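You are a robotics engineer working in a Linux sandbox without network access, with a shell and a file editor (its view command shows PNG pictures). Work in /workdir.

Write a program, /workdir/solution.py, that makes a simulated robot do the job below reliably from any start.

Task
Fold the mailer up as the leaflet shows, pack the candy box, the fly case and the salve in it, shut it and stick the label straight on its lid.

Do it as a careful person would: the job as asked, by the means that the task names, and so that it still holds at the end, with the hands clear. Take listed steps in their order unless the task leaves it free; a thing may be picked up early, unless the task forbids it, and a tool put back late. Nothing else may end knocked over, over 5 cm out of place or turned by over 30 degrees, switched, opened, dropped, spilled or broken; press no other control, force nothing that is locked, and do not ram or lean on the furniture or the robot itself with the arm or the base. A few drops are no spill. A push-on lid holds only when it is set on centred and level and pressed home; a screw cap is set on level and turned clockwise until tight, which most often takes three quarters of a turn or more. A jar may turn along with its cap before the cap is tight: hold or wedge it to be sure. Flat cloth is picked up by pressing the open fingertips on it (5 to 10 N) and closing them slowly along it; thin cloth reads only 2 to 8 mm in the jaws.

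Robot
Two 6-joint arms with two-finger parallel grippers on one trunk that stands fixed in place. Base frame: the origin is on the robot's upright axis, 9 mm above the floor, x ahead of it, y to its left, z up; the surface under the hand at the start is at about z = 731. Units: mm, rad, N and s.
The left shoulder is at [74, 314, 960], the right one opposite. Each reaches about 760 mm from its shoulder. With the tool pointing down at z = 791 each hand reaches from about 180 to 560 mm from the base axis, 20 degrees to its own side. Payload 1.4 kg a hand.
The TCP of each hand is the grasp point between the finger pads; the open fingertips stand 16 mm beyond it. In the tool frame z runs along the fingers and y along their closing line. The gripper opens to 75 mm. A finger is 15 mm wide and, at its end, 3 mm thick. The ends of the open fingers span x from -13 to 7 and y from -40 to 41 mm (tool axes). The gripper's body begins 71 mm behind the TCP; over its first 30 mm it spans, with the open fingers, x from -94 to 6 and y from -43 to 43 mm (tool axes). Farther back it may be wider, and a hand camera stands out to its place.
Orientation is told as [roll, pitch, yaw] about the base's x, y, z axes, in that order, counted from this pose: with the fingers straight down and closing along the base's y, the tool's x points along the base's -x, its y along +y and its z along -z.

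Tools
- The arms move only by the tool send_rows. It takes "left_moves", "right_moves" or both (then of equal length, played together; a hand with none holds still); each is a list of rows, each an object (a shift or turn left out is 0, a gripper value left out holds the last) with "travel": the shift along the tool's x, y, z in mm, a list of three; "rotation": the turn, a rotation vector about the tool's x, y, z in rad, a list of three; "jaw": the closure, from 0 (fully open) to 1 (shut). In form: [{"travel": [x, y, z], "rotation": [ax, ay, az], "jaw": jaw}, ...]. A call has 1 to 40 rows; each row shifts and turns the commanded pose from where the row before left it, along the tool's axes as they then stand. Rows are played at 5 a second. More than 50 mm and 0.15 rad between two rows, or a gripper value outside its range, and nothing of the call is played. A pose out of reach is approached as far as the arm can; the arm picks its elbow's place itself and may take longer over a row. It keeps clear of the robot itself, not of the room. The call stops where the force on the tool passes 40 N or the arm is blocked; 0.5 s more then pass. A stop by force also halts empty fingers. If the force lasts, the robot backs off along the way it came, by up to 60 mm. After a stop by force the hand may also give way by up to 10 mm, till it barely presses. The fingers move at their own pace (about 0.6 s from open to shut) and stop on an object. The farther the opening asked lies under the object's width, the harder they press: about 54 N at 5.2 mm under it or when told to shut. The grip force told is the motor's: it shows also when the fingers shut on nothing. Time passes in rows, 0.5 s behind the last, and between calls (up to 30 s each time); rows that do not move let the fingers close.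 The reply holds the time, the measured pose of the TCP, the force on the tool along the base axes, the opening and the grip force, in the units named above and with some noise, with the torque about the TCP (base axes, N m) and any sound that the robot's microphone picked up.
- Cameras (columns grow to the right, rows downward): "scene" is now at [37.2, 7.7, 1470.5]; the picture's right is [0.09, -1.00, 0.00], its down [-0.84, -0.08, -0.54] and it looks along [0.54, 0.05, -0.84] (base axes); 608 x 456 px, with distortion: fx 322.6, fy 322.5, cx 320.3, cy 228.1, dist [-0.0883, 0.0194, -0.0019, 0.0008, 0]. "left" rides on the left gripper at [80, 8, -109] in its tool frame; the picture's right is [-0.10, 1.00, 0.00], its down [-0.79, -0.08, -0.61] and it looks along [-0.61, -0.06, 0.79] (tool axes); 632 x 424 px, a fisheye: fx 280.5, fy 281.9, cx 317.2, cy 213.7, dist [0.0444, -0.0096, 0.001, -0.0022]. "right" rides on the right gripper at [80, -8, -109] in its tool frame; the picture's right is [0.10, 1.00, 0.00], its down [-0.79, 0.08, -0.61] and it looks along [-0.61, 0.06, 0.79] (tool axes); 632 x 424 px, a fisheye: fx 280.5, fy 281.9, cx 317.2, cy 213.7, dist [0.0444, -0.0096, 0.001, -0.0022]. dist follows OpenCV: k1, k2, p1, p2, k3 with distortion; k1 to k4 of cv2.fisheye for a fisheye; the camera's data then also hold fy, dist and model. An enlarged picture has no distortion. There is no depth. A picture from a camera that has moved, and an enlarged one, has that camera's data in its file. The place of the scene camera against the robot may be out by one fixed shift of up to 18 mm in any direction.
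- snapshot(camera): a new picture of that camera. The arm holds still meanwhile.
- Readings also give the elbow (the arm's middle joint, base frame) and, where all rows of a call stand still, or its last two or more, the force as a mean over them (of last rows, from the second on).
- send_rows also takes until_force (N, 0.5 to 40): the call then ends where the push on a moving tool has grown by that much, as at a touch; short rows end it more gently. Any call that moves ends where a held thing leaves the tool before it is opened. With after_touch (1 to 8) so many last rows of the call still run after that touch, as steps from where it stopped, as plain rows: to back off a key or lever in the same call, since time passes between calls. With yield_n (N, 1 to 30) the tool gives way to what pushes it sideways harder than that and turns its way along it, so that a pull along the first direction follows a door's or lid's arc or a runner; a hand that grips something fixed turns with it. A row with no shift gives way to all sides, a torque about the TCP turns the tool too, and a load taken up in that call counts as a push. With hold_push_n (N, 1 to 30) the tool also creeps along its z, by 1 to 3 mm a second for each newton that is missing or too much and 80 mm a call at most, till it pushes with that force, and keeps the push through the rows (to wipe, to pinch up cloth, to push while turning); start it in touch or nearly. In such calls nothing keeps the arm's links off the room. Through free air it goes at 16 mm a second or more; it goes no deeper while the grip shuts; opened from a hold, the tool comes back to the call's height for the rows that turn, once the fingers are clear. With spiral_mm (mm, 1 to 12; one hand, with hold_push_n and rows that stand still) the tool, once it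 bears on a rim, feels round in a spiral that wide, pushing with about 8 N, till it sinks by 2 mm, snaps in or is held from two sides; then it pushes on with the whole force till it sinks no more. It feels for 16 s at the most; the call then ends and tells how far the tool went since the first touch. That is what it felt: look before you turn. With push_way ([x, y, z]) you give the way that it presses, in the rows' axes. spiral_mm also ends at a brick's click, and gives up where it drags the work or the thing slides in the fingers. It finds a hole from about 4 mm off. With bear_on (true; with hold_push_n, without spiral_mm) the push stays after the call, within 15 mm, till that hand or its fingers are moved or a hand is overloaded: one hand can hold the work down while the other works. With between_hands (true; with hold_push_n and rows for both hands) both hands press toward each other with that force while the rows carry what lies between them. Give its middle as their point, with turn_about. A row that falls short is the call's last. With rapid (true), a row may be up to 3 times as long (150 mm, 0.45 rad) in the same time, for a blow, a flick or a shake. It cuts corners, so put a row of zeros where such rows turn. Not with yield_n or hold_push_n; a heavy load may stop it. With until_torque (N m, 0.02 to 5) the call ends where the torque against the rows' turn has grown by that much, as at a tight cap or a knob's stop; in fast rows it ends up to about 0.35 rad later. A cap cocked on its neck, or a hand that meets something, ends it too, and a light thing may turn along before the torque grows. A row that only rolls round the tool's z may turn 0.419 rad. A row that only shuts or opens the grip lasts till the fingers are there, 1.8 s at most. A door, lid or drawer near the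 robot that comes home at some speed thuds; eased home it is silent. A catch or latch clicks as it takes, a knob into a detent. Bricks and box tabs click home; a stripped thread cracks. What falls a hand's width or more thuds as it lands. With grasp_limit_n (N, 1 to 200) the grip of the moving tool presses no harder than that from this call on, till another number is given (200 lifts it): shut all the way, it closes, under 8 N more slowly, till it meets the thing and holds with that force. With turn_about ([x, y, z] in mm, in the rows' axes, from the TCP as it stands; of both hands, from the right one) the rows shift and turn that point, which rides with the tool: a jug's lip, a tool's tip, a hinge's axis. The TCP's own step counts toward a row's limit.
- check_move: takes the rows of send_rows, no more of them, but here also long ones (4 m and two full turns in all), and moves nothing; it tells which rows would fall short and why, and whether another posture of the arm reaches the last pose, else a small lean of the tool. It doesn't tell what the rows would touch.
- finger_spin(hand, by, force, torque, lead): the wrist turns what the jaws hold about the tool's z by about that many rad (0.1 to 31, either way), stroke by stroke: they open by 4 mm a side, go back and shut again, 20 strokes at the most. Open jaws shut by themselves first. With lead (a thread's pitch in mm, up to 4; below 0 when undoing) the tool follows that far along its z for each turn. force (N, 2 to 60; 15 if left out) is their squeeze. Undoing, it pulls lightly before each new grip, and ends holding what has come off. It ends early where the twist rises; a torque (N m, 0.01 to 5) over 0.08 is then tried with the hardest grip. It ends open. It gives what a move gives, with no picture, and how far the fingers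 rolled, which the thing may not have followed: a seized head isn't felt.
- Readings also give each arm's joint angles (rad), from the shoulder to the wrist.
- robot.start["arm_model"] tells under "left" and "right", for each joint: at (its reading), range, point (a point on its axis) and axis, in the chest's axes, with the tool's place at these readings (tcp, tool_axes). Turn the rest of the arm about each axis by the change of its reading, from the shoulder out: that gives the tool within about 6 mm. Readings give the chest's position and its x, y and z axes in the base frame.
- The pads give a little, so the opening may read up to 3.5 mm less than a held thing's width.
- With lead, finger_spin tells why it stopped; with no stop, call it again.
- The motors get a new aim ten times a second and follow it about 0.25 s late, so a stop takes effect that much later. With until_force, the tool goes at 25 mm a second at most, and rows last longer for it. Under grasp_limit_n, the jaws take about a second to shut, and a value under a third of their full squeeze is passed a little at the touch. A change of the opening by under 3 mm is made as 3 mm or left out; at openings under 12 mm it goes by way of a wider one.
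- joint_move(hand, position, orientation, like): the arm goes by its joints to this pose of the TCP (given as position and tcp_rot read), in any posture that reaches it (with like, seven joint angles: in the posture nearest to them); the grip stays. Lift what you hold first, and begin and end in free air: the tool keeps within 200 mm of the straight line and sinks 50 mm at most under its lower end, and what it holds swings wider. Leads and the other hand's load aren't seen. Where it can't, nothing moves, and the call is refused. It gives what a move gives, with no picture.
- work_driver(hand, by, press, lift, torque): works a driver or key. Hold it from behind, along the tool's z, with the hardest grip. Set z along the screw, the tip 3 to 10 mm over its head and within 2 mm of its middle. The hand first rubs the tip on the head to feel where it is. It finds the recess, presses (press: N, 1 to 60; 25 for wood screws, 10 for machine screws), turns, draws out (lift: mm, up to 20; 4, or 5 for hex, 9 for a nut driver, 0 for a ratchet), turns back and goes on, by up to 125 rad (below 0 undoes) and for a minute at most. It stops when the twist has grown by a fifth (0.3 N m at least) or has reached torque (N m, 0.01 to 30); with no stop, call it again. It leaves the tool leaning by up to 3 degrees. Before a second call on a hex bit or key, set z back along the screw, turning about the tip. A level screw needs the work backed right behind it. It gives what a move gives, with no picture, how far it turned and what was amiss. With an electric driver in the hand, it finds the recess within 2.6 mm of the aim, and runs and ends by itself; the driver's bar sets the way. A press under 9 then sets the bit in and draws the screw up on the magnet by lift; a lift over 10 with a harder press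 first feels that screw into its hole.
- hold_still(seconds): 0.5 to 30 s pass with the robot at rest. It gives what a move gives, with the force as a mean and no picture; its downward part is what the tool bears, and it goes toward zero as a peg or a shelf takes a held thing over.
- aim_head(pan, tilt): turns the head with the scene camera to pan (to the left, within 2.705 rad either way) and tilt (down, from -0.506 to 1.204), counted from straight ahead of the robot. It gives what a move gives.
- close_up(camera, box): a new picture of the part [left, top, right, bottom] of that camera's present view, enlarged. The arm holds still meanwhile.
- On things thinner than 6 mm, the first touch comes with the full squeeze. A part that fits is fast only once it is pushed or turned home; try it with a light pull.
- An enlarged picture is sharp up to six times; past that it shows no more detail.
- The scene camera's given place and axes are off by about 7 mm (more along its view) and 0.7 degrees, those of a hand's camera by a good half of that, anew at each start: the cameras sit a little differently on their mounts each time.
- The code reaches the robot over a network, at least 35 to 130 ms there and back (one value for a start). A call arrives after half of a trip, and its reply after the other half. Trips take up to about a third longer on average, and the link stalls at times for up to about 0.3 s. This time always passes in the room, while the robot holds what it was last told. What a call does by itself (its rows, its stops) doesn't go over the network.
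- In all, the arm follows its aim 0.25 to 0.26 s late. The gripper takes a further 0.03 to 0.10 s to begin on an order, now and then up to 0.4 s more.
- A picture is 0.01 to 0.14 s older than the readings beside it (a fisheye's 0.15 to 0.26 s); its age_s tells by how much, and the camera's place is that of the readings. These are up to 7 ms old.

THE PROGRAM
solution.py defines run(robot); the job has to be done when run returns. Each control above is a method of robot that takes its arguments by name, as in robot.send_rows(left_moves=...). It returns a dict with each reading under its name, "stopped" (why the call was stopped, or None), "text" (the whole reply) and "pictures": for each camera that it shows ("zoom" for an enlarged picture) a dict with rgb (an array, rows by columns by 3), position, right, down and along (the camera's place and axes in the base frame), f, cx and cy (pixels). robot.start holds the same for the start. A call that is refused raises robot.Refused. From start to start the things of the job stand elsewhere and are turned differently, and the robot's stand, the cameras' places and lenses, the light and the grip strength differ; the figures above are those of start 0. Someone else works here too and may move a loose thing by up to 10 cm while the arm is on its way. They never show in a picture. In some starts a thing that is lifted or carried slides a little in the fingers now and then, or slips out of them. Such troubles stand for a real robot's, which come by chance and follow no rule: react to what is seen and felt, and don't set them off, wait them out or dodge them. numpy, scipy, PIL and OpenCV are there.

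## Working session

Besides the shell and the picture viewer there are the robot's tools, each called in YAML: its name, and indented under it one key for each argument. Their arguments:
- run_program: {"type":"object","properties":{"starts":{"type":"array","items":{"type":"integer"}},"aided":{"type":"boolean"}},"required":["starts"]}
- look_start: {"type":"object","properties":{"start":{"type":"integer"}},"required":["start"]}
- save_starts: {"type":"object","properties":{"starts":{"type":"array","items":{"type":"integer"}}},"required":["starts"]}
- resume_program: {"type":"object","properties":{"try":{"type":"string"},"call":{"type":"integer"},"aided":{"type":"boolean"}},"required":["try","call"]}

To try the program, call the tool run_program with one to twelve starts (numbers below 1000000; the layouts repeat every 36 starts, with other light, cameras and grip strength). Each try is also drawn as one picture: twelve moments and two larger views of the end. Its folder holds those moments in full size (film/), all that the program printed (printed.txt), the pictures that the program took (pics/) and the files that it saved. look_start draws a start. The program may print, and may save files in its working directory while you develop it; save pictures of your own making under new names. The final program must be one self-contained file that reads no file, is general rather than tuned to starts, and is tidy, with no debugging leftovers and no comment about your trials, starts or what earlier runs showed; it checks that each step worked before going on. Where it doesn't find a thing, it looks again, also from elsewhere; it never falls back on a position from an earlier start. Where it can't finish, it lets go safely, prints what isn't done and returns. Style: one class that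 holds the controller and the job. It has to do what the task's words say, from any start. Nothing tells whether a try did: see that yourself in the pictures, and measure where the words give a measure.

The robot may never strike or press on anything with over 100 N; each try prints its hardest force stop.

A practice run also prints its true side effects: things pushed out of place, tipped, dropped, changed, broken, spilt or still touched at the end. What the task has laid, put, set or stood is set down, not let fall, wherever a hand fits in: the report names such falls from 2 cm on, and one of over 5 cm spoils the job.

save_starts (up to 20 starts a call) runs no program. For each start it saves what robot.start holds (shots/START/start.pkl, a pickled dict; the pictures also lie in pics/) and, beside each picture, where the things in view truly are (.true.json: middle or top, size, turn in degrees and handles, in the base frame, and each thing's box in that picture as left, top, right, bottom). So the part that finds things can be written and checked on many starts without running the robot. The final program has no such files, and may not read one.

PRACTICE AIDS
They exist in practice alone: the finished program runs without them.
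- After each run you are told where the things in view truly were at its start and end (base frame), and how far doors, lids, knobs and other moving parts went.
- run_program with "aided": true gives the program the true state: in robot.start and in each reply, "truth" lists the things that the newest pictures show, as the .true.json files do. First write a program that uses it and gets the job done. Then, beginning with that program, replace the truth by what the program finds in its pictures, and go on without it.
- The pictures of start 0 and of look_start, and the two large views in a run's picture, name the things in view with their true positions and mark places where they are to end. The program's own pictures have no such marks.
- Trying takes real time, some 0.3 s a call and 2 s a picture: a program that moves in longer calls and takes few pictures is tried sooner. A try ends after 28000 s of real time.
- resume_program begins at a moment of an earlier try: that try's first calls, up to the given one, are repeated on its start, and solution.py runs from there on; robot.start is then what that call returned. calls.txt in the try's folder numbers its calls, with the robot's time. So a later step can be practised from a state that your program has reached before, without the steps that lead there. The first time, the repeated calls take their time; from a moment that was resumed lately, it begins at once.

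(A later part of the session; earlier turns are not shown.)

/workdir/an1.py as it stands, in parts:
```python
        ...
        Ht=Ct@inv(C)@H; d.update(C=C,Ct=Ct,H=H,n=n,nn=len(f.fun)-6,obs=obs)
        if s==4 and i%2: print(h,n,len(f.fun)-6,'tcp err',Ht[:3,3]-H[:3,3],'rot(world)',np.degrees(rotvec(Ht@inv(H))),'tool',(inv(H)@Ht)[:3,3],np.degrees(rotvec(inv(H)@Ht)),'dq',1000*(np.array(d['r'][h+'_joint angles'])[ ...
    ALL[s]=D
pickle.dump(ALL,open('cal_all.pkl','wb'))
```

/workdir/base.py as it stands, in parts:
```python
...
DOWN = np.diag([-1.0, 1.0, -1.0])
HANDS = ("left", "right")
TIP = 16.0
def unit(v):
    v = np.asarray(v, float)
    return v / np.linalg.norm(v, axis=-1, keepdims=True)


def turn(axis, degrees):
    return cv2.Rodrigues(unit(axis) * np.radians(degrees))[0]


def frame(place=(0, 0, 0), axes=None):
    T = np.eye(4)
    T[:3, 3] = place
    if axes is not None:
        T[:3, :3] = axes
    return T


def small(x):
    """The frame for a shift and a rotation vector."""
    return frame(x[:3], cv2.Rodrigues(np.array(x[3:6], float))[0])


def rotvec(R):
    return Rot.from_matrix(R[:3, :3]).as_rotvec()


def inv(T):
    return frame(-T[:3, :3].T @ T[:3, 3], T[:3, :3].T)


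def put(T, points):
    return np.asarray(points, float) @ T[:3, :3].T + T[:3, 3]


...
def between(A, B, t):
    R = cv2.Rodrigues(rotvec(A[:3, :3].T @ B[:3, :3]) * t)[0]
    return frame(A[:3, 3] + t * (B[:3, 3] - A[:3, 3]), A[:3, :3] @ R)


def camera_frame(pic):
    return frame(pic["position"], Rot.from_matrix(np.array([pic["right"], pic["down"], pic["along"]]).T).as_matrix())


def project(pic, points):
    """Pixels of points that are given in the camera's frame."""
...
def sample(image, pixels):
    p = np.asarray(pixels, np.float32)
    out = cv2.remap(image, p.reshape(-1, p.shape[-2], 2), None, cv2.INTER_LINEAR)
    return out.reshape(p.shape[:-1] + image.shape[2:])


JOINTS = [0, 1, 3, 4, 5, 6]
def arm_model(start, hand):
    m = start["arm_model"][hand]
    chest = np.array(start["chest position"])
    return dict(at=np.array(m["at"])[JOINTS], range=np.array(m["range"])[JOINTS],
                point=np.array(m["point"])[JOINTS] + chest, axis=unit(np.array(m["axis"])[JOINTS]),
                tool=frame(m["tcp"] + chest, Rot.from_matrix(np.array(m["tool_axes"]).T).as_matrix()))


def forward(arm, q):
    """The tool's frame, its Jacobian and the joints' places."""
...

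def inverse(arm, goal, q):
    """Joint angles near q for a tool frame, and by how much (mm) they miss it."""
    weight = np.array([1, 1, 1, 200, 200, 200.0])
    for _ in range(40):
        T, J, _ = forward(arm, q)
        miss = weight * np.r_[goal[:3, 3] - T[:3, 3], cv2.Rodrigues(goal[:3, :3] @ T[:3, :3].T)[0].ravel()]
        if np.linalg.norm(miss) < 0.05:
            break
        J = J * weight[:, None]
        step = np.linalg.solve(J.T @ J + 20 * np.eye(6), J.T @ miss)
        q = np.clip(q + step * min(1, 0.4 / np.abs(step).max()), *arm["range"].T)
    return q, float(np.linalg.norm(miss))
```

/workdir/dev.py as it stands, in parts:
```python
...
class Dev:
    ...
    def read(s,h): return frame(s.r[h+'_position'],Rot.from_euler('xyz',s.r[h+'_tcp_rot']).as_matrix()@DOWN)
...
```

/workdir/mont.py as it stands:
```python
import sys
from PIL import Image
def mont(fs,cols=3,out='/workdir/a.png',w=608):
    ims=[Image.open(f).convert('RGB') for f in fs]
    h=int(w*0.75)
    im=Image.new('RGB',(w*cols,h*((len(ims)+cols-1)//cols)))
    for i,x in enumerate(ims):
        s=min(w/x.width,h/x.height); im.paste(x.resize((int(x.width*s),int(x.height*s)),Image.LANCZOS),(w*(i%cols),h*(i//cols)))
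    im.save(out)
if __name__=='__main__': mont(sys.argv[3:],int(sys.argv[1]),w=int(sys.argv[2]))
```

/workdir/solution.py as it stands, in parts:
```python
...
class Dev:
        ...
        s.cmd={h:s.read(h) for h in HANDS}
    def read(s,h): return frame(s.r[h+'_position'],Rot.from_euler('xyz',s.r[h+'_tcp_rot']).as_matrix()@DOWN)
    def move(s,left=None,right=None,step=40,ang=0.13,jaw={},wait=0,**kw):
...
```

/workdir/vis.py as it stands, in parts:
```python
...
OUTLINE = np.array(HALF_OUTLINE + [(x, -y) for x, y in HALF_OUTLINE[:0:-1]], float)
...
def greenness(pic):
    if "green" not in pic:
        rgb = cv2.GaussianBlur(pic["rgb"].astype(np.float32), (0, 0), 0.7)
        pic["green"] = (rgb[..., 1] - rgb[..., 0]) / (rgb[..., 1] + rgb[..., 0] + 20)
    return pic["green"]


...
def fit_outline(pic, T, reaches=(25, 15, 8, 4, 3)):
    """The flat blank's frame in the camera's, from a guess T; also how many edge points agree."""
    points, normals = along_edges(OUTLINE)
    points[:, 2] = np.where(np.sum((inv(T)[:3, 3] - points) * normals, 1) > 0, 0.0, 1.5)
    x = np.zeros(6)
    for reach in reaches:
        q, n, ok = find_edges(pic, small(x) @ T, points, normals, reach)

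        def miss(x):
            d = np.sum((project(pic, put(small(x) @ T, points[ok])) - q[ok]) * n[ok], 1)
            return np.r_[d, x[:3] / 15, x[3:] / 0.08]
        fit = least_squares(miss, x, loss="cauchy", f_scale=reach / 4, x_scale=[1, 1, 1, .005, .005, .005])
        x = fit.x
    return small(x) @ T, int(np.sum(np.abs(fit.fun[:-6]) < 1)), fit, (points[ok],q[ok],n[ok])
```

```bash
cd /workdir && cat > an2.py <<'E'
exec(open('base.py').read()); exec(open('vis.py').read())
import pickle
np.set_printoptions(precision=2,suppress=True,linewidth=200)
ALL=pickle.load(open('cal_all.pkl','rb'))
def grav(arm,q):
    T,J,P=forward(arm,q); ax=J[3:].T
    ms=[(1.5,(P[1]+P[2])/2,1),(1.0,(P[2]+P[3])/2,2),(0.45,P[4],3),(0.4,P[5],4),(0.7,put(T,[-40,0,-90]),5)]
    tau=np.zeros(6)
    for m,c,k in ms:
        for j in range(k+1): tau[j]+=ax[j]@np.cross((c-P[j])/1000,[0,0,-9.8*m])
    return tau
for s,D in ALL.items():
  for h in HANDS:
    arm=D['arms'][h]; L=[d for d in D['data'] if d['h']==h and d['n']>0.9*d['nn'] and d['n']>80]
    for d in L:
        d['q']=np.array(d['r'][h+'_joint angles'])[JOINTS]; d['g']=grav(arm,d['q']); d['dq']=d['qc']-d['q']
        d['F']=forward(arm,d['q'])[0]
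    print(s,h,len(L),'fk-read',np.abs([d['F'][:3,3]-d['H'][:3,3] for d in L]).max(0), 'mount',(inv(L[0]['H'])@L[0]['C'])[:3,3])
    for name,use in (('off+mount',[1,1,0,0,0,0]),('+sag',[1,1,1,0,0,0]),('+gsign',[1,1,1,1,0,0]),('+dq',[1,1,1,0,1,0]),('+base',[1,1,1,0,0,1]),('all',[1]*6)):
        def res(x):
            x=x.reshape(6,6)*np.array(use)[:,None]; out=[]
            for d in L:
                q=d['q']+np.radians(x[0]+x[2]*d['g']+x[3]*np.tanh(d['g']/0.1)+x[4]*d['dq']*100)
                C=small(np.r_[x[5,:3],np.radians(x[5,3:])])@forward(arm,q)[0]@inv(d['F'])@d['C']@small(np.r_[x[1,:3],np.radians(x[1,3:])])
                K=inv(d['C'])@d['H']; E=inv(d['Ct']@K)@C@K
                out.append(np.r_[E[:3,3],np.degrees(rotvec(E))*2])
            return np.r_[np.ravel(out),x.ravel()*0.05]
        f=least_squares(res,np.zeros(36)); r=f.fun[:-36].reshape(-1,6)
        print('   ',name,r.std(0), f.x.reshape(6,6)[:3].ravel() if name=='+sag' else '')
    if s==4: print(f.x.reshape(6,6))
E
python3 an2.py
```

```text
1 left 22 fk-read [0.68 0.73 0.81] mount [  81.52    8.56 -109.75]
    off+mount [1.66 1.65 1.65 0.85 0.99 0.46] 
    +sag [1.66 1.58 1.17 0.89 0.95 0.48] [-0.95  1.9  -1.82  2.96  1.21  5.04  5.72 -0.17  5.   -0.09 -3.04  3.47  0.   -0.08  0.03  0.37  0.16  2.69]
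    +gsign [1.66 1.58 1.17 0.89 0.95 0.48] 
    +dq [1.27 1.17 1.01 0.94 0.98 0.41] 
    +base [0.55 0.63 0.32 0.25 0.23 0.3 ] 
    all [0.32 0.37 0.24 0.21 0.2  0.12] 
1 right 22 fk-read [0.97 0.61 0.62] mount [  80.28   -9.19 -108.52]
    off+mount [0.93 0.98 0.51 0.29 0.29 0.37] 
    +sag [0.89 0.93 0.52 0.27 0.3  0.32] [-0.67  0.15 -0.5   0.05 -1.34 -1.15  0.59  3.66 -4.94 -0.23  1.33 -1.79  0.    0.01  0.13  0.18  0.15  4.46]
    +gsign [0.85 0.71 0.51 0.32 0.28 0.32] 
    +dq [0.75 0.68 0.41 0.25 0.29 0.29] 
    +base [0.71 0.7  0.45 0.22 0.24 0.33] 
    all [0.52 0.36 0.3  0.21 0.17 0.21] 
4 left 22 fk-read [0.47 0.79 0.74] mount [  81.2     8.98 -109.6 ]
    off+mount [1.09 1.22 0.8  0.49 0.52 0.41] 
    +sag [1.04 1.18 0.68 0.53 0.54 0.43] [ 0.29  0.8  -1.36  1.39  2.1   4.61  7.13 -1.42 -1.49  0.48 -1.83  2.49 -0.   -0.03  0.09  0.36  0.07 -1.79]
    +gsign [1.03 1.19 0.68 0.53 0.54 0.43] 
    +dq [0.72 0.72 0.59 0.54 0.52 0.27] 
    +base [0.81 0.8  0.47 0.17 0.16 0.34] 
    all [0.35 0.41 0.31 0.19 0.15 0.15] 
[[-2.77 -0.11  0.07  0.96  2.03  3.03]
 [ 2.33 -0.2  -2.76  0.37 -0.3   0.6 ]
 [-0.    0.05  0.02  0.31 -0.18  0.06]
 [ 0.   -0.11  0.07  0.58  0.16  0.05]
 [-0.28 -0.04 -0.01 -0.03 -0.1  -0.07]
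 [ 2.94  5.76 -5.12 -0.04 -0.94 -3.88]]
4 right 22 fk-read [0.54 0.62 0.74] mount [  80.03   -9.   -108.56]
    off+mount [1.96 1.7  1.04 0.69 1.14 0.61] 
    +sag [1.79 1.68 1.03 0.71 1.14 0.57] [  1.07  -1.61   1.32  -2.78   0.5  -14.07  21.52   2.12  -1.94  -0.1   -5.73   6.88   0.     0.07   0.09   0.07   0.42   5.63]
    +gsign [1.73 1.58 1.01 0.61 1.06 0.58] 
    +dq [1.22 1.24 1.01 0.75 1.18 0.51] 
    +base [0.98 0.67 0.72 0.37 0.23 0.35] 
    all [0.56 0.48 0.57 0.32 0.21 0.19] 
[[-2.36 -0.17  0.37 -1.37 -0.16 -6.23]
 [ 1.48  0.03 -4.09 -0.08  0.07 -0.22]
 [ 0.    0.08 -0.01  0.16 -0.35  0.05]
 [-0.   -0.17  0.37 -0.74  0.18  0.44]
 [-0.34 -0.04 -0.02  0.   -0.14 -0.1 ]
 [-1.6  10.46 -1.98  0.19 -1.01  1.74]]
9 left 22 fk-read [0.65 0.51 0.98] mount [  81.57    8.92 -109.45]
    off+mount [0.74 0.89 0.72 0.33 0.35 0.38] 
    +sag [0.72 0.9  0.67 0.3  0.35 0.34] [-0.5   0.22 -0.35  1.26 -0.31 -1.18 -4.65 -0.22  9.01 -0.15  2.34 -2.16 -0.    0.02 -0.04  0.32  0.48  5.62]
    +gsign [0.71 0.91 0.67 0.29 0.36 0.33] 
    +dq [0.49 0.51 0.46 0.26 0.31 0.18] 
    +base [0.71 0.74 0.49 0.21 0.16 0.3 ] 
    all [0.35 0.35 0.24 0.15 0.15 0.16] 
9 right 22 fk-read [0.66 0.7  0.77] mount [  79.92   -8.71 -108.66]
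    off+mount [1.36 1.4  0.82 0.58 0.58 0.43] 
    +sag [1.   0.94 0.84 0.72 0.53 0.38] [ 0.41 -2.6   1.51 -2.01  0.01 -0.47 -3.63 -0.84  5.25 -0.38  1.31 -2.45 -0.    0.11  0.1   0.01  1.46  7.77]
    +gsign [0.95 0.89 0.85 0.66 0.55 0.38] 
    +dq [0.8  0.85 0.73 0.68 0.48 0.3 ] 
    +base [0.7  0.6  0.52 0.33 0.31 0.4 ] 
    all [0.52 0.38 0.41 0.32 0.2  0.27] 
```

```bash
cd /workdir
cat > an3.py <<'E'
exec(open('base.py').read()); exec(open('vis.py').read())
import pickle
from PIL import Image
ALL=pickle.load(open('cal_all.pkl','rb')); rows=[]
for s,D in ALL.items():
  for h in HANDS:
    L=[d for d in D['data'] if d['h']==h and d['r'][h+'_gripper_width']>70]
    im=np.mean([d['pic']['rgb'] for d in L],0); d=L[0]; K=inv(d['C'])@d['H']; row=[]
    print({k:v for k,v in d['pic'].items() if k in('f','cx','cy','fy')},(inv(K))[:3].round(2).tolist())
    for sg in (-1,1):
        P=project(d['pic'],put(K,[[7,sg*37.5,16],[-7,sg*37.5,16],[7,sg*37.5,0],[7,sg*40.5,16],[7,sg*37.5,-20]])); u,v=P[0].astype(int)
        c=cv2.resize(np.clip(im[v-15:v+35,u-20:u+20]*1.8,0,255).astype(np.uint8),None,fx=6,fy=6,interpolation=cv2.INTER_CUBIC)
        for p in P: cv2.circle(c,tuple(((p-[u-20,v-15]+.5)*6).astype(int).tolist()),2,(255,0,255),-1)
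        row.append(c)
    rows.append(np.vstack(row))
Image.fromarray(np.hstack(rows)).save('a.png')
E
python3 an3.py
```

```text
{'f': 280.5, 'cx': 317.2, 'cy': 213.7, 'fy': 281.9} [[-0.1, -0.79, -0.61, 81.35], [1.0, -0.08, -0.06, 8.88], [0.0, -0.61, 0.79, -109.73]]
{'f': 280.5, 'cx': 317.2, 'cy': 213.7, 'fy': 281.9} [[0.1, -0.79, -0.61, 79.86], [1.0, 0.08, 0.06, -9.39], [-0.0, -0.61, 0.79, -108.44]]
{'f': 280.5, 'cx': 317.2, 'cy': 213.7, 'fy': 281.9} [[-0.1, -0.79, -0.61, 81.57], [1.0, -0.08, -0.06, 8.77], [0.0, -0.61, 0.79, -109.62]]
{'f': 280.5, 'cx': 317.2, 'cy': 213.7, 'fy': 281.9} [[0.1, -0.79, -0.61, 80.12], [1.0, 0.08, 0.06, -8.67], [0.0, -0.61, 0.79, -108.51]]
{'f': 280.5, 'cx': 317.2, 'cy': 213.7, 'fy': 281.9} [[-0.1, -0.79, -0.61, 81.26], [1.0, -0.08, -0.06, 8.57], [-0.0, -0.61, 0.79, -109.64]]
{'f': 280.5, 'cx': 317.2, 'cy': 213.7, 'fy': 281.9} [[0.1, -0.79, -0.61, 79.85], [1.0, 0.08, 0.06, -8.82], [-0.0, -0.61, 0.79, -108.65]]
```

View /workdir/a.png

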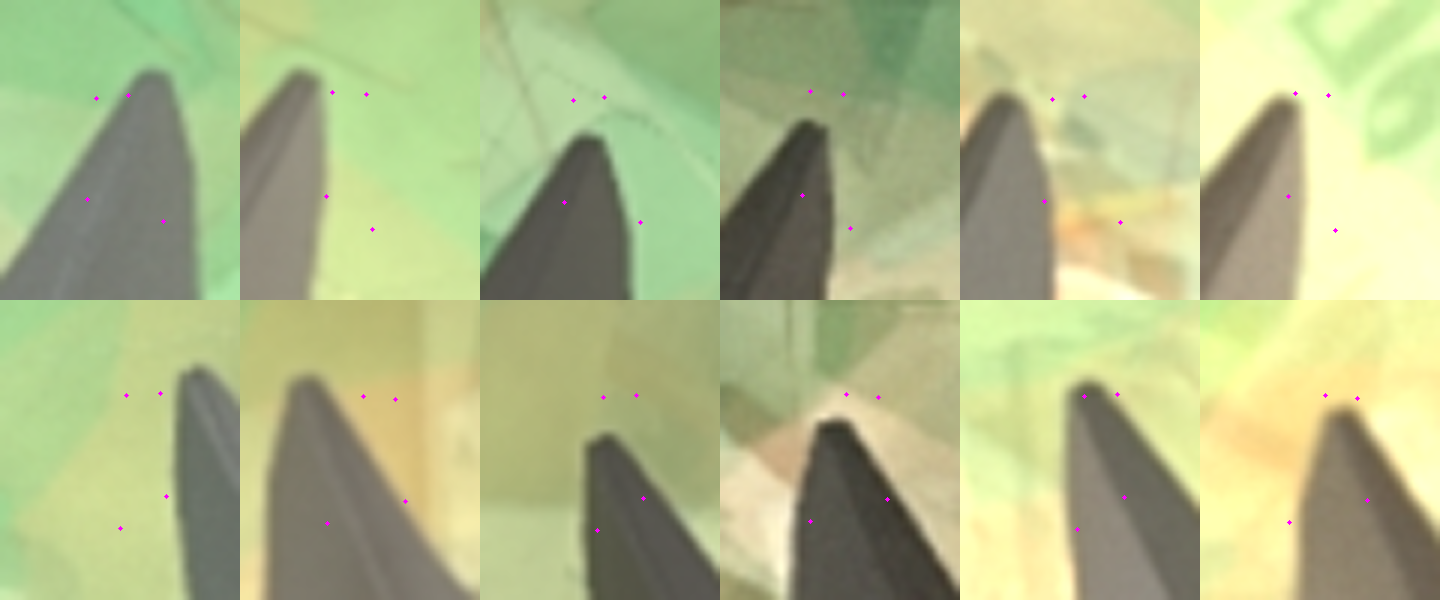

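```bash
cd /workdir && cat > an4.py <<'E'
exec(open('an2.py').read().split('for s,D in')[0])
for s,D in ALL.items():
  for h in HANDS:
    arm=D['arms'][h]; L=[d for d in D['data'] if d['h']==h]; X=[];Y=[];S=[];G=[]
    for a,d in zip(L,L[1:]):
        q=inverse(arm,d['H'],d['qc'])[0]; T,J,_=forward(arm,q)
        tau=J.T@np.r_[np.array(d['r'][h+'_mean force'])/1000,d['r'][h+'_ft_torque']]
        X.append(q-d['qc']); Y.append(tau); S.append(np.tanh((d['qc']-inverse(arm,between(a['cmd'],d['cmd'],.85),d['qc'])[0])/0.01)); G.append(grav(arm,q))
    X,Y,S,G=map(np.array,(X,Y,S,G))
    print(s,h,'kp',np.array([np.polyfit(X[:,j],Y[:,j],1)[0] for j in range(6)]),'tau0',np.array([np.polyfit(X[:,j],Y[:,j],1)[1] for j in range(6)]))
    P=[np.polyfit(S[:,j],X[:,j],1) for j in range(6)]
    print('    fric mrad',1000*np.array(P)[:,0],'bias',1000*np.array(P)[:,1],'res',np.array([1000*np.std(X[:,j]-np.polyval(P[j],S[:,j])) for j in range(6)]))
print(G.mean(0),G.std(0))
E
python3 an4.py
```

```text
1 left kp [ 18.32 -13.02  86.25 -20.94  -3.85   2.4 ] tau0 [ 0.08  0.04 -0.08 -0.04 -0.03 -0.03]
    fric mrad [ -5.04 -12.67  -9.47 -12.23  -7.86  -8.12] bias [ 0.07  0.73  1.3  -2.96  0.63 -1.69] res [2.48 3.14 4.12 4.85 2.94 3.38]
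1 right kp [ 20.3   -5.87  91.13 -42.38   3.1    0.65] tau0 [-0.03  0.21 -0.08 -0.17  0.04 -0.02]
    fric mrad [ -3.59 -12.47  -6.97  -8.52  -9.92  -7.87] bias [-0.44  3.71  1.33 -2.36 -3.46  2.98] res [2.29 4.84 3.73 3.62 3.61 2.71]
4 left kp [ 30.38  -7.24  79.84 -25.45  -3.98   1.62] tau0 [ 0.06  0.04 -0.31 -0.07 -0.03 -0.01]
    fric mrad [ -5.78 -15.19 -10.68  -9.84  -8.16  -8.83] bias [ 0.62  0.39  4.18 -0.96  0.92 -1.11] res [2.47 5.87 4.79 4.81 3.14 3.36]
4 right kp [  2.81 -10.88  48.81 -36.62   0.62   0.47] tau0 [ 0.03  0.24 -0.28 -0.1   0.   -0.02]
    fric mrad [ -5.13 -16.87 -13.05 -11.81  -8.81  -7.63] bias [-1.98 -2.87  7.36  1.16 -2.45  0.6 ] res [ 2.37  9.91 12.55  6.91  3.33  2.18]
9 left kp [ 23.4  -12.65  82.94 -36.87  -0.74  -1.83] tau0 [ 0.04  0.14  0.1  -0.15 -0.01 -0.03]
    fric mrad [ -5.04 -17.98 -11.01 -13.06  -8.76 -10.3 ] bias [ 0.33  2.97 -0.2   1.88  0.75  0.38] res [1.91 4.25 5.54 4.72 2.07 2.8 ]
9 right kp [ -9.78 -11.39  82.87 -44.76   0.27   3.22] tau0 [0.06 0.36 0.16 0.12 0.01 0.01]
    fric mrad [ -4.16 -13.9  -10.07 -10.02  -9.35  -7.27] bias [ 0.42  5.8   0.54  0.85 -1.63  0.2 ] res [1.5  8.38 4.26 4.87 3.89 2.82]
[ 0.    9.95  5.37  0.79  0.14 -0.  ] [0.   1.54 0.29 0.36 0.15 0.01]
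```

```bash
cd /workdir && python3 - <<'E'
s=open('vis.py').read()
s=s.replace("""    return small(x) @ T, int(np.sum(np.abs(fit.fun[:-6]) < 1)), fit, (points[ok],q[ok],n[ok])
""","""    return small(x) @ T, int(np.sum(np.abs(fit.fun[:-6]) < 1)), int(ok.sum())


def match_outline(pic, T, yaws, span):
    \"\"\"A rough frame of the flat blank in the plane z = 0 of the frame T, as the camera has it.\"\"\"
    cell = 5.0
    ticks = np.arange(-span - 300, span + 301, cell)
    x, y = np.meshgrid(ticks, ticks)
    P = put(T, np.dstack([x, y, 0 * x]))
    g = sample(greenness(pic), project(pic, P)) * (unit(P)[..., 2] > 0.5)
    seen = (g > 0.08).astype(np.float32) - (g < -0.04)
    best = (-np.inf, None)
    for yaw in yaws:
        R = turn([0, 0, 1], yaw)
        shape = np.zeros((121, 121), np.float32)
        cv2.fillPoly(shape, [np.round(OUTLINE @ R[:2, :2].T / cell + 60).astype(np.int32)], 1)
        shape = 2 * shape - cv2.dilate(shape, np.ones((13, 13)))
        _, score, _, (i, j) = cv2.minMaxLoc(cv2.matchTemplate(seen, shape, cv2.TM_CCORR))
        if score > best[0]:
            best = (score, frame([i * cell - span, j * cell - span, 0], R))
    return T @ best[1]
""")
open('vis.py','w').write(s)
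s=open('base.py').read()
s=s.replace('''def inverse(arm, goal, q):''','''def weight_torques(T, J, points):
    """About what the arm's own weight puts on each joint, in N m."""
    masses = [(1, 1.5, points[1:3].mean(0)), (2, 1.0, points[2:4].mean(0)), (3, 0.45, points[4]),
              (4, 0.4, points[5]), (5, 0.7, put(T, [-40, 0, -90]))]
    torques = np.zeros(6)
    for last, mass, centre in masses:
        lever = centre - points
        torques[:last + 1] += 0.0098 * mass * (J[4] * lever[:, 0] - J[3] * lever[:, 1])[:last + 1]
    return torques


def true_tool(arm, q, error=None):
    """Where the tool really is at the motor angles q: base, joint zeros, sag and play corrected."""
    e = arm["error"] if error is None else error
    g = weight_torques(*forward(arm, q))
    return small(e[0]) @ forward(arm, q + e[1] + e[2] * g + e[3] * np.tanh(g / 0.1))[0]


def inverse(arm, goal, q):''')
s=s.replace('''    return dict(at=''','''    return dict(error=np.zeros((5, 6)), at=''')
open('base.py','w').write(s)
E
cat > ctl.py <<'E'
FRICTION_LAG = np.array([4.5, 13, 9, 10, 8, 8]) / 1000
STIFFNESS = np.array([80, 80, 80, 10, 10, 10.0])
SIDE = {"left": 1, "right": -1}
OTHER = {"left": "right", "right": "left"}
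PARK = {h: frame([215, SIDE[h] * 400, 1000], DOWN) for h in HANDS}
ERROR_SPREAD = np.array([[20, 20, 20, .02, .02, .03], [.01, .02, .02, .04, .04, .08], [0, .001, .002, .006, .006, 0],
                         [0, 0, 0, .004, .004, .002], [4, 4, 4, .01, .01, .01]])


class Trouble(Exception):
    """A step that did not work."""


class Ctl:
    def __init__(self, robot):
        self.robot = robot
        self.state = robot.start
        self.arm = {h: arm_model(robot.start, h) for h in HANDS}
        self.sent = {h: self.reading(h) for h in HANDS}
        self.q = {h: self.motors(h) for h in HANDS}
        self.goal = dict(self.sent)
        self.way = {h: np.zeros(6) for h in HANDS}
        self.trim = {h: np.zeros(6) for h in HANDS}
        self.push = {h: np.zeros(3) for h in HANDS}

    def reading(self, hand):
        R = Rot.from_euler("xyz", self.state[hand + "_tcp_rot"]).as_matrix()
        return frame(self.state[hand + "_position"], R @ DOWN)

    def motors(self, hand):
        return inverse(self.arm[hand], self.reading(hand), np.array(self.state[hand + "_joint angles"])[JOINTS])[0]

    def tool(self, hand):
        return true_tool(self.arm[hand], self.motors(hand))

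    def solve(self, hand, goal, q):
        """Motor angles that bring the real tool to goal, and the miss in mm."""
        arm = self.arm[hand]
        for _ in range(4):
            before = q
            q, miss = inverse(arm, goal @ inv(true_tool(arm, q)) @ forward(arm, q)[0], q)
            if np.abs(q - before).max() < 0.02:
                break
        return q, miss

    def move(self, paths, speed=150, jaw=None, push=None, rest=0):
        """Lead the hands along their lists of frames, together. push: the force (N) to end with."""
        paths = {h: p if isinstance(p, list) else [p] for h, p in paths.items()}
        jaw, push = jaw or {}, push or {}
        legs = max([len(p) for p in paths.values()] + [1])
        for h in [*jaw, *push]:
            paths.setdefault(h, [self.goal[h]] * legs)
        steps = {h: [self.goal[h]] for h in paths}
        for leg in range(legs):
            count = 1
            for h, path in paths.items():
                D = inv(steps[h][-1]) @ path[leg]
                count = max(count, np.linalg.norm(D[:3, 3]) / (speed / 5), np.linalg.norm(rotvec(D)) / min(0.11, speed / 500))
            count = int(np.ceil(count))
            for h, path in paths.items():
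                steps[h] += [between(steps[h][-1], path[leg], (i + 1) / count) for i in range(count)]
        plan = {h: [] for h in paths}
        for h in paths:
            self.push[h] = np.array(push.get(h, (0, 0, 0)), float)
            for goal in steps[h][1:]:
                q, miss = self.solve(h, goal, self.q[h])
                if miss > 2:
                    print("   reach", h, round(miss), q.round(2))
                self.way[h] = np.clip(self.way[h] + (q - self.q[h]) / 0.003, -1, 1)
                self.trim[h] *= np.exp(-np.abs(q - self.q[h]) / 0.05)
                self.q[h], self.goal[h] = q, goal
                plan[h].append(self.aim(h))
        self.play(plan, jaw, rest)

    def aim(self, hand):
        """The pose to command so that the motors come to self.q, against friction and the wanted push."""
        arm, q = self.arm[hand], self.q[hand]
        give = forward(arm, q)[1][:3].T @ self.push[hand] / 1000 / STIFFNESS
        return forward(arm, np.clip(q + FRICTION_LAG * self.way[hand] + self.trim[hand] + give, *arm["range"].T))[0]

    def play(self, plan, jaw, rest=0):
        rows = {h: [] for h in plan}
        for poses in zip(*plan.values()):
            gaps = [inv(self.sent[h]) @ T for h, T in zip(plan, poses)]
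            parts = 1 + int(max(max(np.linalg.norm(D[:3, 3]) / 49, np.linalg.norm(rotvec(D)) / 0.148) for D in gaps))
            for h, T in zip(plan, poses):
                for left in range(parts, 0, -1):
                    step = between(self.sent[h], T, 1 / left)
                    D, self.sent[h] = inv(self.sent[h]) @ step, step
                    rows[h].append({"travel": D[:3, 3].tolist(), "rotation": rotvec(D).tolist()})
        for h, opening in jaw.items():
            rows[h][0]["jaw"] = float(np.clip(1 - opening / 75, 0, 1))
        rows = {h + "_moves": r + [{}] * rest for h, r in rows.items()}
        for i in range(0, len(next(iter(rows.values()))), 40):
            self.state = self.robot.send_rows(**{key: r[i:i + 40] for key, r in rows.items()})
            for l in self.state['text'].split('\n'):
                if not l.startswith(('left','right','clock','chest','head')): print('  !',l)
            if self.state["stopped"]:
                raise Trouble("a move was stopped: %s" % self.state["stopped"])

    def settle(self, *hands, within=1.2):
        """Take out what friction has left between the goal and the tool, in free air."""
        for _ in range(4):
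            off = [h for h in hands if np.linalg.norm(self.tool(h)[:3, 3] - self.goal[h][:3, 3]) > within]
            if not off:
                return
            for h in off:
                gap = self.q[h] - self.motors(h)
                back = (gap * self.way[h] < 0) & (np.abs(gap) > 0.0015)
                self.trim[h] = np.where(back, 0, self.trim[h] + 0.8 * gap)
                self.way[h] = np.where(back, 0.8 * np.sign(gap), self.way[h])
            self.play({h: [self.aim(h)] for h in off}, {})

    def joint_move(self, hand, pose):
        angles = Rot.from_matrix(pose[:3, :3] @ DOWN).as_euler("xyz")
        self.state = self.robot.joint_move(hand=hand, position=pose[:3, 3].tolist(), orientation=angles.tolist(),
                                           like=self.state[hand + "_joint angles"])
        self.sent[hand] = pose
        self.q[hand] = inverse(self.arm[hand], pose, self.motors(hand))[0]
        self.goal[hand] = true_tool(self.arm[hand], self.q[hand])

    def look(self, point, radius):
        """An enlarged picture of the head's camera round a point; pic["T"] maps the world into it."""
        P = put(self.scene["T"], point)
        u, v = project(self.scene, P)
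        half = max(radius * self.scene["f"] / P[2], 38)
        height, width = self.scene["rgb"].shape[:2]
        box = np.clip([u - half * 4 / 3, v - half, u + half * 4 / 3, v + half], 0, [width, height] * 2)
        self.last = self.robot.close_up(camera="scene", box=[int(b) for b in box])
        pic = dict(self.last["pictures"]["zoom"])
        pic["T"] = inv(self.level @ camera_frame(pic))
        return pic

    def find_blank(self):
        self.move({h: [frame([215, self.goal[h][1, 3], 1000], DOWN), PARK[h]] for h in HANDS}, speed=220)
        for h in HANDS:
            self.joint_move(h, frame([0, 0, 15]) @ PARK[h])
        self.state = self.robot.aim_head(pan=0.08, tilt=1.05)
        self.scene = dict(self.robot.snapshot(camera="scene")["pictures"]["scene"])
        self.level = np.eye(4)
        C = camera_frame(self.scene)
        self.scene["T"] = inv(C)
        rough = C @ match_outline(self.scene, inv(C) @ frame([420, 0, 741]), range(0, 360, 5), 300)
        pic = self.look(put(rough, [50, 0, 0]), 240)
        T, good, _ = fit_outline(pic, pic["T"] @ rough)
        box = inv(pic["T"]) @ T
        self.box = frame(box[:3, 3], turn([0, 0, 1], heading(box)))
        self.level = self.box @ inv(box)
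        self.scene["T"] = inv(self.level @ C)
        print('blank', self.box[:3, 3], heading(box), good)

    def fingertips(self, pics):
        """The pixels of the two open fingertips: the top ends of what looks alike in all the pictures."""
        pic = pics[0]
        tint = np.std([greenness(p) for p in pics], 0) + np.mean([np.abs(greenness(p) - np.median(greenness(p)[360:400, 280:360])) for p in pics], 0)
        tips = []
        for u, v in project(pic, put(inv(pic["mount"]), FINGERTIPS)):
            du, dv = np.meshgrid(np.arange(-30, 30, 0.25), np.arange(-25, 45, 0.25))
            patch = sample(tint, np.dstack([u + du, v + dv]))
            dark = patch < (np.percentile(patch[-60:], 15) + np.median(patch[:100, 80:160])) / 2
            _, labels, stats, _ = cv2.connectedComponentsWithStats(dark.astype(np.uint8))
            finger = labels == 1 + np.argmax(stats[1:, 4])
            top = dv[finger].min()
            tips.append([u + du[finger & (dv < top + 2.5)].mean(), v + top])
        return np.array(tips)

    def calibrate(self, hand):
        """Find the arm's errors from views of the flat blank through the hand's own camera."""
        arm, s = self.arm[hand], SIDE[hand]
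        views, pics = [], []
        shift = np.eye(4)
        centre = put(self.box, [40, 0, 0])
        for yaw, inward, forward_, dx, dy, height in CALIBRATION_VIEWS:
            R = turn([1, 0, 0], -s * inward) @ turn([0, 1, 0], -forward_) @ turn([0, 0, 1], -s * yaw) @ DOWN
            for nearer in (0, 40, 80, 120, 160):
                place = centre + [dx, s * dy, height]
                goal = frame(place + nearer * unit((arm["point"][0] - place) * [1, 1, 0]), R)
                if self.solve(hand, goal, self.q[hand])[1] < 1:
                    break
            else:
                continue
            self.move({hand: goal}, speed=220, rest=1)
            pic = dict(self.robot.snapshot(camera=hand)["pictures"][hand])
            C = camera_frame(pic)
            pic["mount"] = inv(self.reading(hand)) @ C
            pics.append(pic)
            guess = inv(C) @ shift @ self.box
            T, good, found = fit_outline(pic, match_outline(pic, guess, range(-9, 10, 3), 60))
            print(hand, good, found)
            if good > 70 and good > 0.85 * found:
                views.append((self.motors(hand), self.box @ inv(T)))
        mount = between(pics[0]["mount"], pics[-1]["mount"], 0.5)
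        tips = self.fingertips(pics)

        def miss(x):
            e = x.reshape(5, 6) * ERROR_SPREAD
            K = mount @ small(e[4])
            out = [x * 0.6, (project(pic, put(inv(K), FINGERTIPS)) - tips).ravel() * 1.5]
            for q, C in views:
                E = K @ inv(C) @ true_tool(arm, q, e)
                out += [E[:3, 3], rotvec(E) * 200]
            return np.concatenate(out)
        fit = least_squares(miss, np.zeros(30), loss="soft_l1", f_scale=1.5, max_nfev=25)
        arm["error"] = fit.x.reshape(5, 6) * ERROR_SPREAD
        arm["mount"] = mount @ small(arm["error"][4])
        print(hand, 'cal', fit.fun[30:34].round(1), fit.fun[34:].reshape(-1, 6).std(0).round(2), '\n', fit.x.reshape(5, 6).round(1))
        self.goal[hand] = true_tool(arm, self.q[hand])
        self.move({hand: PARK[hand]}, speed=220)


def heading(T):
    return float(np.degrees(np.arctan2(T[1, 0], T[0, 0])))


FINGERTIPS = [[6.5, -39.3, 16], [6.5, 39.3, 16]]
CALIBRATION_VIEWS = [(0, 0, 0, -50, 30, 170), (-35, 20, 10, -60, 100, 130), (-10, 42, 0, -60, 150, 125),
                     (15, 35, 25, -130, 80, 125), (20, 0, 30, -160, 0, 125), (45, 10, 5, -60, -20, 125),
                     (60, -8, -8, -10, 130, 125), (90, 28, 0, -30, 170, 125), (90, 10, 30, -110, 60, 125),
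                     (130, 25, 15, -20, 90, 140)]
E
cat > dev.py <<'E'
import pickle, time, base64, traceback
from PIL import Image
np.set_printoptions(precision=1,suppress=True,linewidth=200)
SHORT={'mailer front wall':'F','mailer back wall':'B','mailer lid':'lid','mailer tuck flap':'tuck'}
for _a,_b in (('left','L'),('right','R')):
    SHORT.update({f'mailer {_a} front ear':_b+'fe',f'mailer {_a} back ear':_b+'be',f'mailer {_a} outer wall':_b+'o',f'mailer {_a} wall top':_b+'t',f'mailer {_a} inner wall':_b+'i',f'mailer {_a} lid wing':_b+'w'})
class Count:
    def __init__(s,robot,n): s.r=robot; s.n=n; s.start=robot.start; s.Refused=robot.Refused
    def __getattr__(s,k):
        def f(**kw):
            s.n+=1; return getattr(s.r,k)(**kw)
        return f
class Dev(Top):
    def save(s,name):
        d={k:v for k,v in s.__dict__.items() if k not in('robot','last')}
        d['scene']={k:v for k,v in s.scene.items() if k not in('green',)}; d['scene']['rgb']=np.zeros((456,608,0),np.uint8); d['n']=s.robot.n
        pickle.dump(d,open(name+'.state','wb')); print('SAVED',name,'call',s.robot.n)
    def see(s,tag,r=190,at=(30,0,30)):
        pic=s.look(put(s.box,at),r); Image.fromarray(pic['rgb']).save('v_%03d_%s.png'%(s.robot.n,tag))
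        s.truth={t['name']:t for t in s.last.get('truth',[])}; m=s.truth.get('mailer',{})
        print('[%s] t=%.0f'%(tag,s.state['clock']),m.get('centre'),m.get('yaw'),m.get('tilt'),' '.join('%s=%.0f'%(v,s.truth[k]['now']) for k,v in SHORT.items() if k in s.truth and abs(s.truth[k]['now'])>0.6))
        return pic
    def cam(s,h,tag):
        Image.fromarray(s.robot.snapshot(camera=h)['pictures'][h]['rgb']).save('v_%03d_%s.png'%(s.robot.n,tag))
    def rep(s,h,tag='',off=(0,0,16)):
        print('  ',tag,h,'tip',put(inv(s.box)@s.tool(h),off),'goal',put(inv(s.box)@s.goal[h],off),'F',np.array(s.state[h+'_wrist_force']),'w',s.state[h+'_gripper_width'],'dq',(1000*(s.motors(h)-inverse(s.arm[h],s.sent[h],s.q[h])[0])).round())
def run(robot):
    if STATE:
        j=Dev.__new__(Dev); j.__dict__.update(pickle.loads(base64.b64decode(STATE))); j.robot=Count(robot,j.n)
    else: j=Dev(Count(robot,0))
    try: exp(j)
    except Exception: traceback.print_exc(); print(traceback.format_exc()); j.see('err')
    print(' '*3000)
E
cat > mk.py <<'E'
import sys,base64,glob,pickle,os
# mk.py exp.py [statefile]
st=''
if len(sys.argv)>2:
    f=sys.argv[2]
    if not os.path.exists(f): f=sorted(glob.glob(f'runs/*{"_start"+sys.argv[3] if len(sys.argv)>3 else ""}/{f}.state'))[-1]
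    b=open(f,'rb').read(); st=base64.b64encode(b).decode(); print('resume',f,'call',pickle.loads(b)['n'])
parts=[open(f).read() for f in ('base.py','vis.py','ctl.py')]
parts.append(open('job.py').read()+'\nTop=Job\n' if os.path.exists('job.py') else 'Top=Ctl\n')
open('solution.py','w').write('\n\n'.join(parts)+f'\nSTATE={st!r}\n'+open('dev.py').read()+open(sys.argv[1]).read())
E
cat > last.sh <<'E'
#!/bin/bash
# last.sh [cols] [width]: print newest run's output, montage of v_ pictures into a.png
d=$(ls -d runs/* | tail -1); echo $d; grep -v '^ *$' $d/printed.txt | cut -c1-260
ls $d/v_*.png >/dev/null 2>&1 && python3 mont.py ${1:-3} ${2:-480} $d/v_*.png
E
chmod +x last.sh
cat > e.py <<'E'
def exp(j):
    t=time.process_time()
    j.find_blank(); print(time.process_time()-t)
    for h in HANDS: j.calibrate(h); print(time.process_time()-t)
    j.see('cal'); j.save('cal')
E
python3 mk.py e.py
```

```text
(no output)
```

run_program:
  starts: [1]
  aided: true

```text
start 1: the program ran to its end; ended at 68 s after 49 calls; force stops 0; side effects: none; picture: runs/006_start1/film.png
truly, at the start (base frame, mm): mailer middle [334.0, -14.0, 750.0], turned -82.0 degrees; candy box middle [303.0, 291.0, 757.0], turned 119.0 degrees; mailer inside top [338.0, -13.0, 752.0], turned -82.0 degrees; fly case middle [405.0, 400.0, 757.0], turned 48.0 degrees; salve middle [405.0, 266.0, 757.0], turned -130.0 degrees; label middle [383.0, -327.0, 824.0], turned -67.0 degrees; mailer front wall middle [255.0, -25.0, 750.0], turned to 0.0 degrees (shut 90.0, open 0.0); mailer left inner wall middle [307.0, 170.0, 750.0], turned to -0.0 degrees (shut 90.0, open 0.0); mailer right front ear middle [272.0, -137.0, 750.0], turned to -0.0 degrees (shut 90.0, open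 0.0); mailer left wall top middle [312.0, 139.0, 750.0], turned to -0.0 degrees (shut 90.0, open 0.0); mailer right outer wall middle [352.0, -135.0, 750.0], turned to -0.0 degrees (shut 90.0, open 0.0); mailer left outer wall middle [317.0, 107.0, 750.0], turned to -0.0 degrees (shut 90.0, open 0.0); mailer right wall top middle [356.0, -167.0, 750.0], turned to -0.0 degrees (shut 90.0, open 0.0); mailer left front ear middle [240.0, 86.0, 750.0], turned to -0.0 degrees (shut 90.0, open 0.0); mailer left back ear middle [396.0, 109.0, 750.0], turned to 0.0 degrees (shut 90.0, open 0.0); mailer back wall middle [414.0, -2.0, 750.0], turned to -0.0 degrees (shut 90.0, open 0.0)
truly, at the end (base frame, mm): mailer middle [334.0, -14.0, 750.0], turned -82.0 degrees; candy box middle [303.0, 291.0, 757.0], turned 119.0 degrees; mailer inside top [338.0, -13.0, 752.0], turned -82.0 degrees; fly case middle [405.0, 400.0, 757.0], turned 48.0 degrees; salve middle [405.0, 266.0, 757.0], turned -130.0 degrees; label middle [383.0, -327.0, 824.0], turned -67.0 degrees; label feeder middle [425.0, -309.0, 786.0], turned -67.0 degrees; mailer right inner wall middle [361.0, -198.0, 750.0], turned to -0.0 degrees (shut 90.0, open 0.0); mailer left inner wall middle [307.0, 170.0, 750.0], turned to -0.0 degrees (shut 90.0, open 0.0); mailer right front ear middle [272.0, -137.0, 750.0], turned to -0.0 degrees (shut 90.0, open 0.0); mailer right wall top middle [356.0, -167.0, 750.0], turned to -0.0 degrees (shut 90.0, open 0.0); mailer left wall top middle [312.0, 139.0, 750.0], turned to -0.0 degrees (shut 90.0, open 0.0); mailer right outer wall middle [352.0, -135.0, 750.0], turned to -0.0 degrees (shut 90.0, open 0.0); mailer leaflet middle [575.0, 409.0, 882.0], turned -84.0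 degrees; mailer left outer wall middle [317.0, 107.0, 750.0], turned to -0.0 degrees (shut 90.0, open 0.0); mailer left front ear middle [240.0, 86.0, 750.0], turned to -0.0 degrees (shut 90.0, open 0.0)
truly, parts that move: mailer front wall turns from 90 (shut) to 0 (open) degrees: 0 at the start, 0 to 0 on the way, 0 at the end; mailer left inner wall turns from 90 (shut) to 0 (open) degrees: -0 at the start, -0 to -0 on the way, -0 at the end; mailer right front ear turns from 90 (shut) to 0 (open) degrees: -0 at the start, -0 to -0 on the way, -0 at the end; mailer left wall top turns from 90 (shut) to 0 (open) degrees: -0 at the start, -0 to -0 on the way, -0 at the end; mailer right outer wall turns from 90 (shut) to 0 (open) degrees: -0 at the start, -0 to -0 on the way, -0 at the end; mailer left outer wall turns from 90 (shut) to 0 (open) degrees: -0 at the start, -0 to -0 on the way, -0 at the end; mailer right wall top turns from 90 (shut) to 0 (open) degrees: -0 at the start, -0 to -0 on the way, -0 at the end; mailer left front ear turns from 90 (shut) to 0 (open) degrees: -0 at the start, -0 to -0 on the way, -0 at the end
```

```bash
cd /workdir && ./last.sh; tail -2 runs/006*/calls.txt
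```

```text
runs/006_start1
blank [333.2 -19.5 756. ] 7.9482277951769555 258
0.258373319
left 204 204
left 166 167
left 217 225
left 217 219
left 174 176
left 161 161
left 133 133
left 234 235
left 195 195
left 184 188
left cal [-1.1 -0.5  0.9 -0.7] [0.7 0.5 0.4 0.5 0.5 0.4] 
 [[ 1.1 -0.3  0.2 -0.1 -0.7 -0.4]
 [-0.   0.4  0.   1.1  0.5  0.4]
 [ 0.   0.   0.7  0.8  0.3  0. ]
 [-0.  -0.  -0.   0.6  0.9  0.2]
 [-0.9  0.4  0.9 -0.4 -0.2  0.1]]
2.601013784
right 228 230
right 171 174
right 221 224
right 205 212
right 184 191
right 168 168
right 119 119
right 188 190
right 180 186
right 197 197
right cal [-0.9 -0.6  0.7 -0.1] [0.5 0.5 0.3 0.5 0.4 0.4] 
 [[ 0.8 -0.   0.4  0.2 -0.7 -0.4]
 [-0.2  0.5  0.1 -0.1 -0.8 -0.7]
 [ 0.   0.3  0.7  0.8  0.1  0. ]
 [ 0.  -0.  -0.   0.7  1.1  0.2]
 [ 1.3  0.7 -1.  -0.3 -0.1 -0.3]]
4.598912663
[cal] t=67 [334.0, -14.0, 750.0] -82.0 0 
SAVED cal call 49
48 67.4 s send_rows
49 67.5 s close_up
```

```bash
cd /workdir && python3 - <<'E'
s=open('ctl.py').read()
a=s.index("        steps = {h: [self.goal[h]] for h in paths}"); b=s.index("        self.play(plan, jaw, rest)")
s=s[:a]+'''        forces = {h: np.broadcast_to(push.get(h, (0, 0, 0)), (legs, 3)) @ self.box[:3, :3].T for h in paths}
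        plan = {h: [] for h in paths}
        for leg in range(legs):
            gaps = [inv(self.goal[h]) @ path[leg] for h, path in paths.items()]
            count = 1 + int(max(max(np.linalg.norm(D[:3, 3]) / (speed / 5),
                                    np.linalg.norm(rotvec(D)) / min(0.12, speed / 400)) for D in gaps))
            for h, path in paths.items():
                first, force = self.goal[h], self.push[h]
                for t in np.arange(1, count + 1) / count:
                    self.goal[h] = between(first, path[leg], t)
                    self.push[h] = force + t * (forces[h][leg] - force)
                    q, miss = self.solve(h, self.goal[h], self.q[h])
                    if miss > 2:
                        print("   reach", h, round(miss), q.round(2))
                    self.way[h] = np.clip(self.way[h] + (q - self.q[h]) / 0.003, -1, 1)
                    self.trim[h] *= np.exp(-np.abs(q - self.q[h]) / 0.05)
                    self.q[h] = q
                    plan[h].append(self.aim(h))
'''+s[b:]
s=s.replace('''        self.goal = dict(self.sent)
''','''        self.goal = dict(self.sent)
        self.box = np.eye(4)
''')
s=s.replace('''    def joint_move(self''','''    def at(self, point, axes, tip=(0, 0, TIP)):
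        """The tool frame with these axes that has its point tip at point, both in the mailer's frame."""
        return self.box @ frame(point, axes) @ frame(-np.array(tip, float))

    def joint_move(self''')
s=s.replace('''def heading(T):''','''def lean(yaw=0.0, left=0.0, ahead=0.0):
    """Tool axes: fingers down, turned by yaw, then swung to point to the left and ahead (degrees)."""
    return turn([1, 0, 0], left) @ turn([0, 1, 0], -ahead) @ turn([0, 0, 1], yaw) @ DOWN


def heading(T):''')
open('ctl.py','w').write(s)
E
cat > e.py <<'E'
def exp(j):
    L,R='left','right'
    A=lean(0,-25,10); B=lean(0,0,10); tp=(3,3,16)
    j.move({L:j.at([0,0,40],A),R:j.at([-25,-228,40],B,tp)},jaw={L:0,R:0})
    j.move({L:j.at([0,0,8],A),R:j.at([-25,-228,5],B,tp)},speed=50); j.rep(L); j.rep(R,'',tp)
    j.settle(L,R); j.rep(L,'settled'); j.rep(R,'',tp)
    j.move({L:j.at([0,0,1.5],A),R:j.at([-25,-228,-1.5],B,tp)},speed=20,push={L:(0,0,-3),R:(0,0,-2)}); j.rep(L); j.rep(R,'',tp)
    j.move({},push={L:(0,0,-15)}); j.rep(L)
    j.move({R:j.at([-25,-213.5,-1.5],B,tp)},speed=20,push={R:(0,4,-1.5)}); j.rep(R,'edge',tp)
    j.see('edge',60,(0,-200,20))
    for a0,a1 in ((0,20),(20,50),(50,70)):
        an=np.radians(np.linspace(a0,a1,5)[1:])
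        j.move({R:[j.at([-25,-158.2-55.3*np.cos(a),-1.5+55.3*np.sin(a)],B,tp) for a in an]},speed=30,push={R:[(0,4*np.cos(a),-4*np.sin(a)) for a in an]})
        j.rep(R,a1,tp); j.see('lift',60,(0,-180,20))
    j.move({R:j.at([-25,-228,100],B,tp)})
    j.see('rel',60,(0,-180,20)); j.state=j.robot.hold_still(seconds=5); j.see('rel'); j.save('a')
E
python3 mk.py e.py cal
```

```text
resume runs/006_start1/cal.state call 49
```

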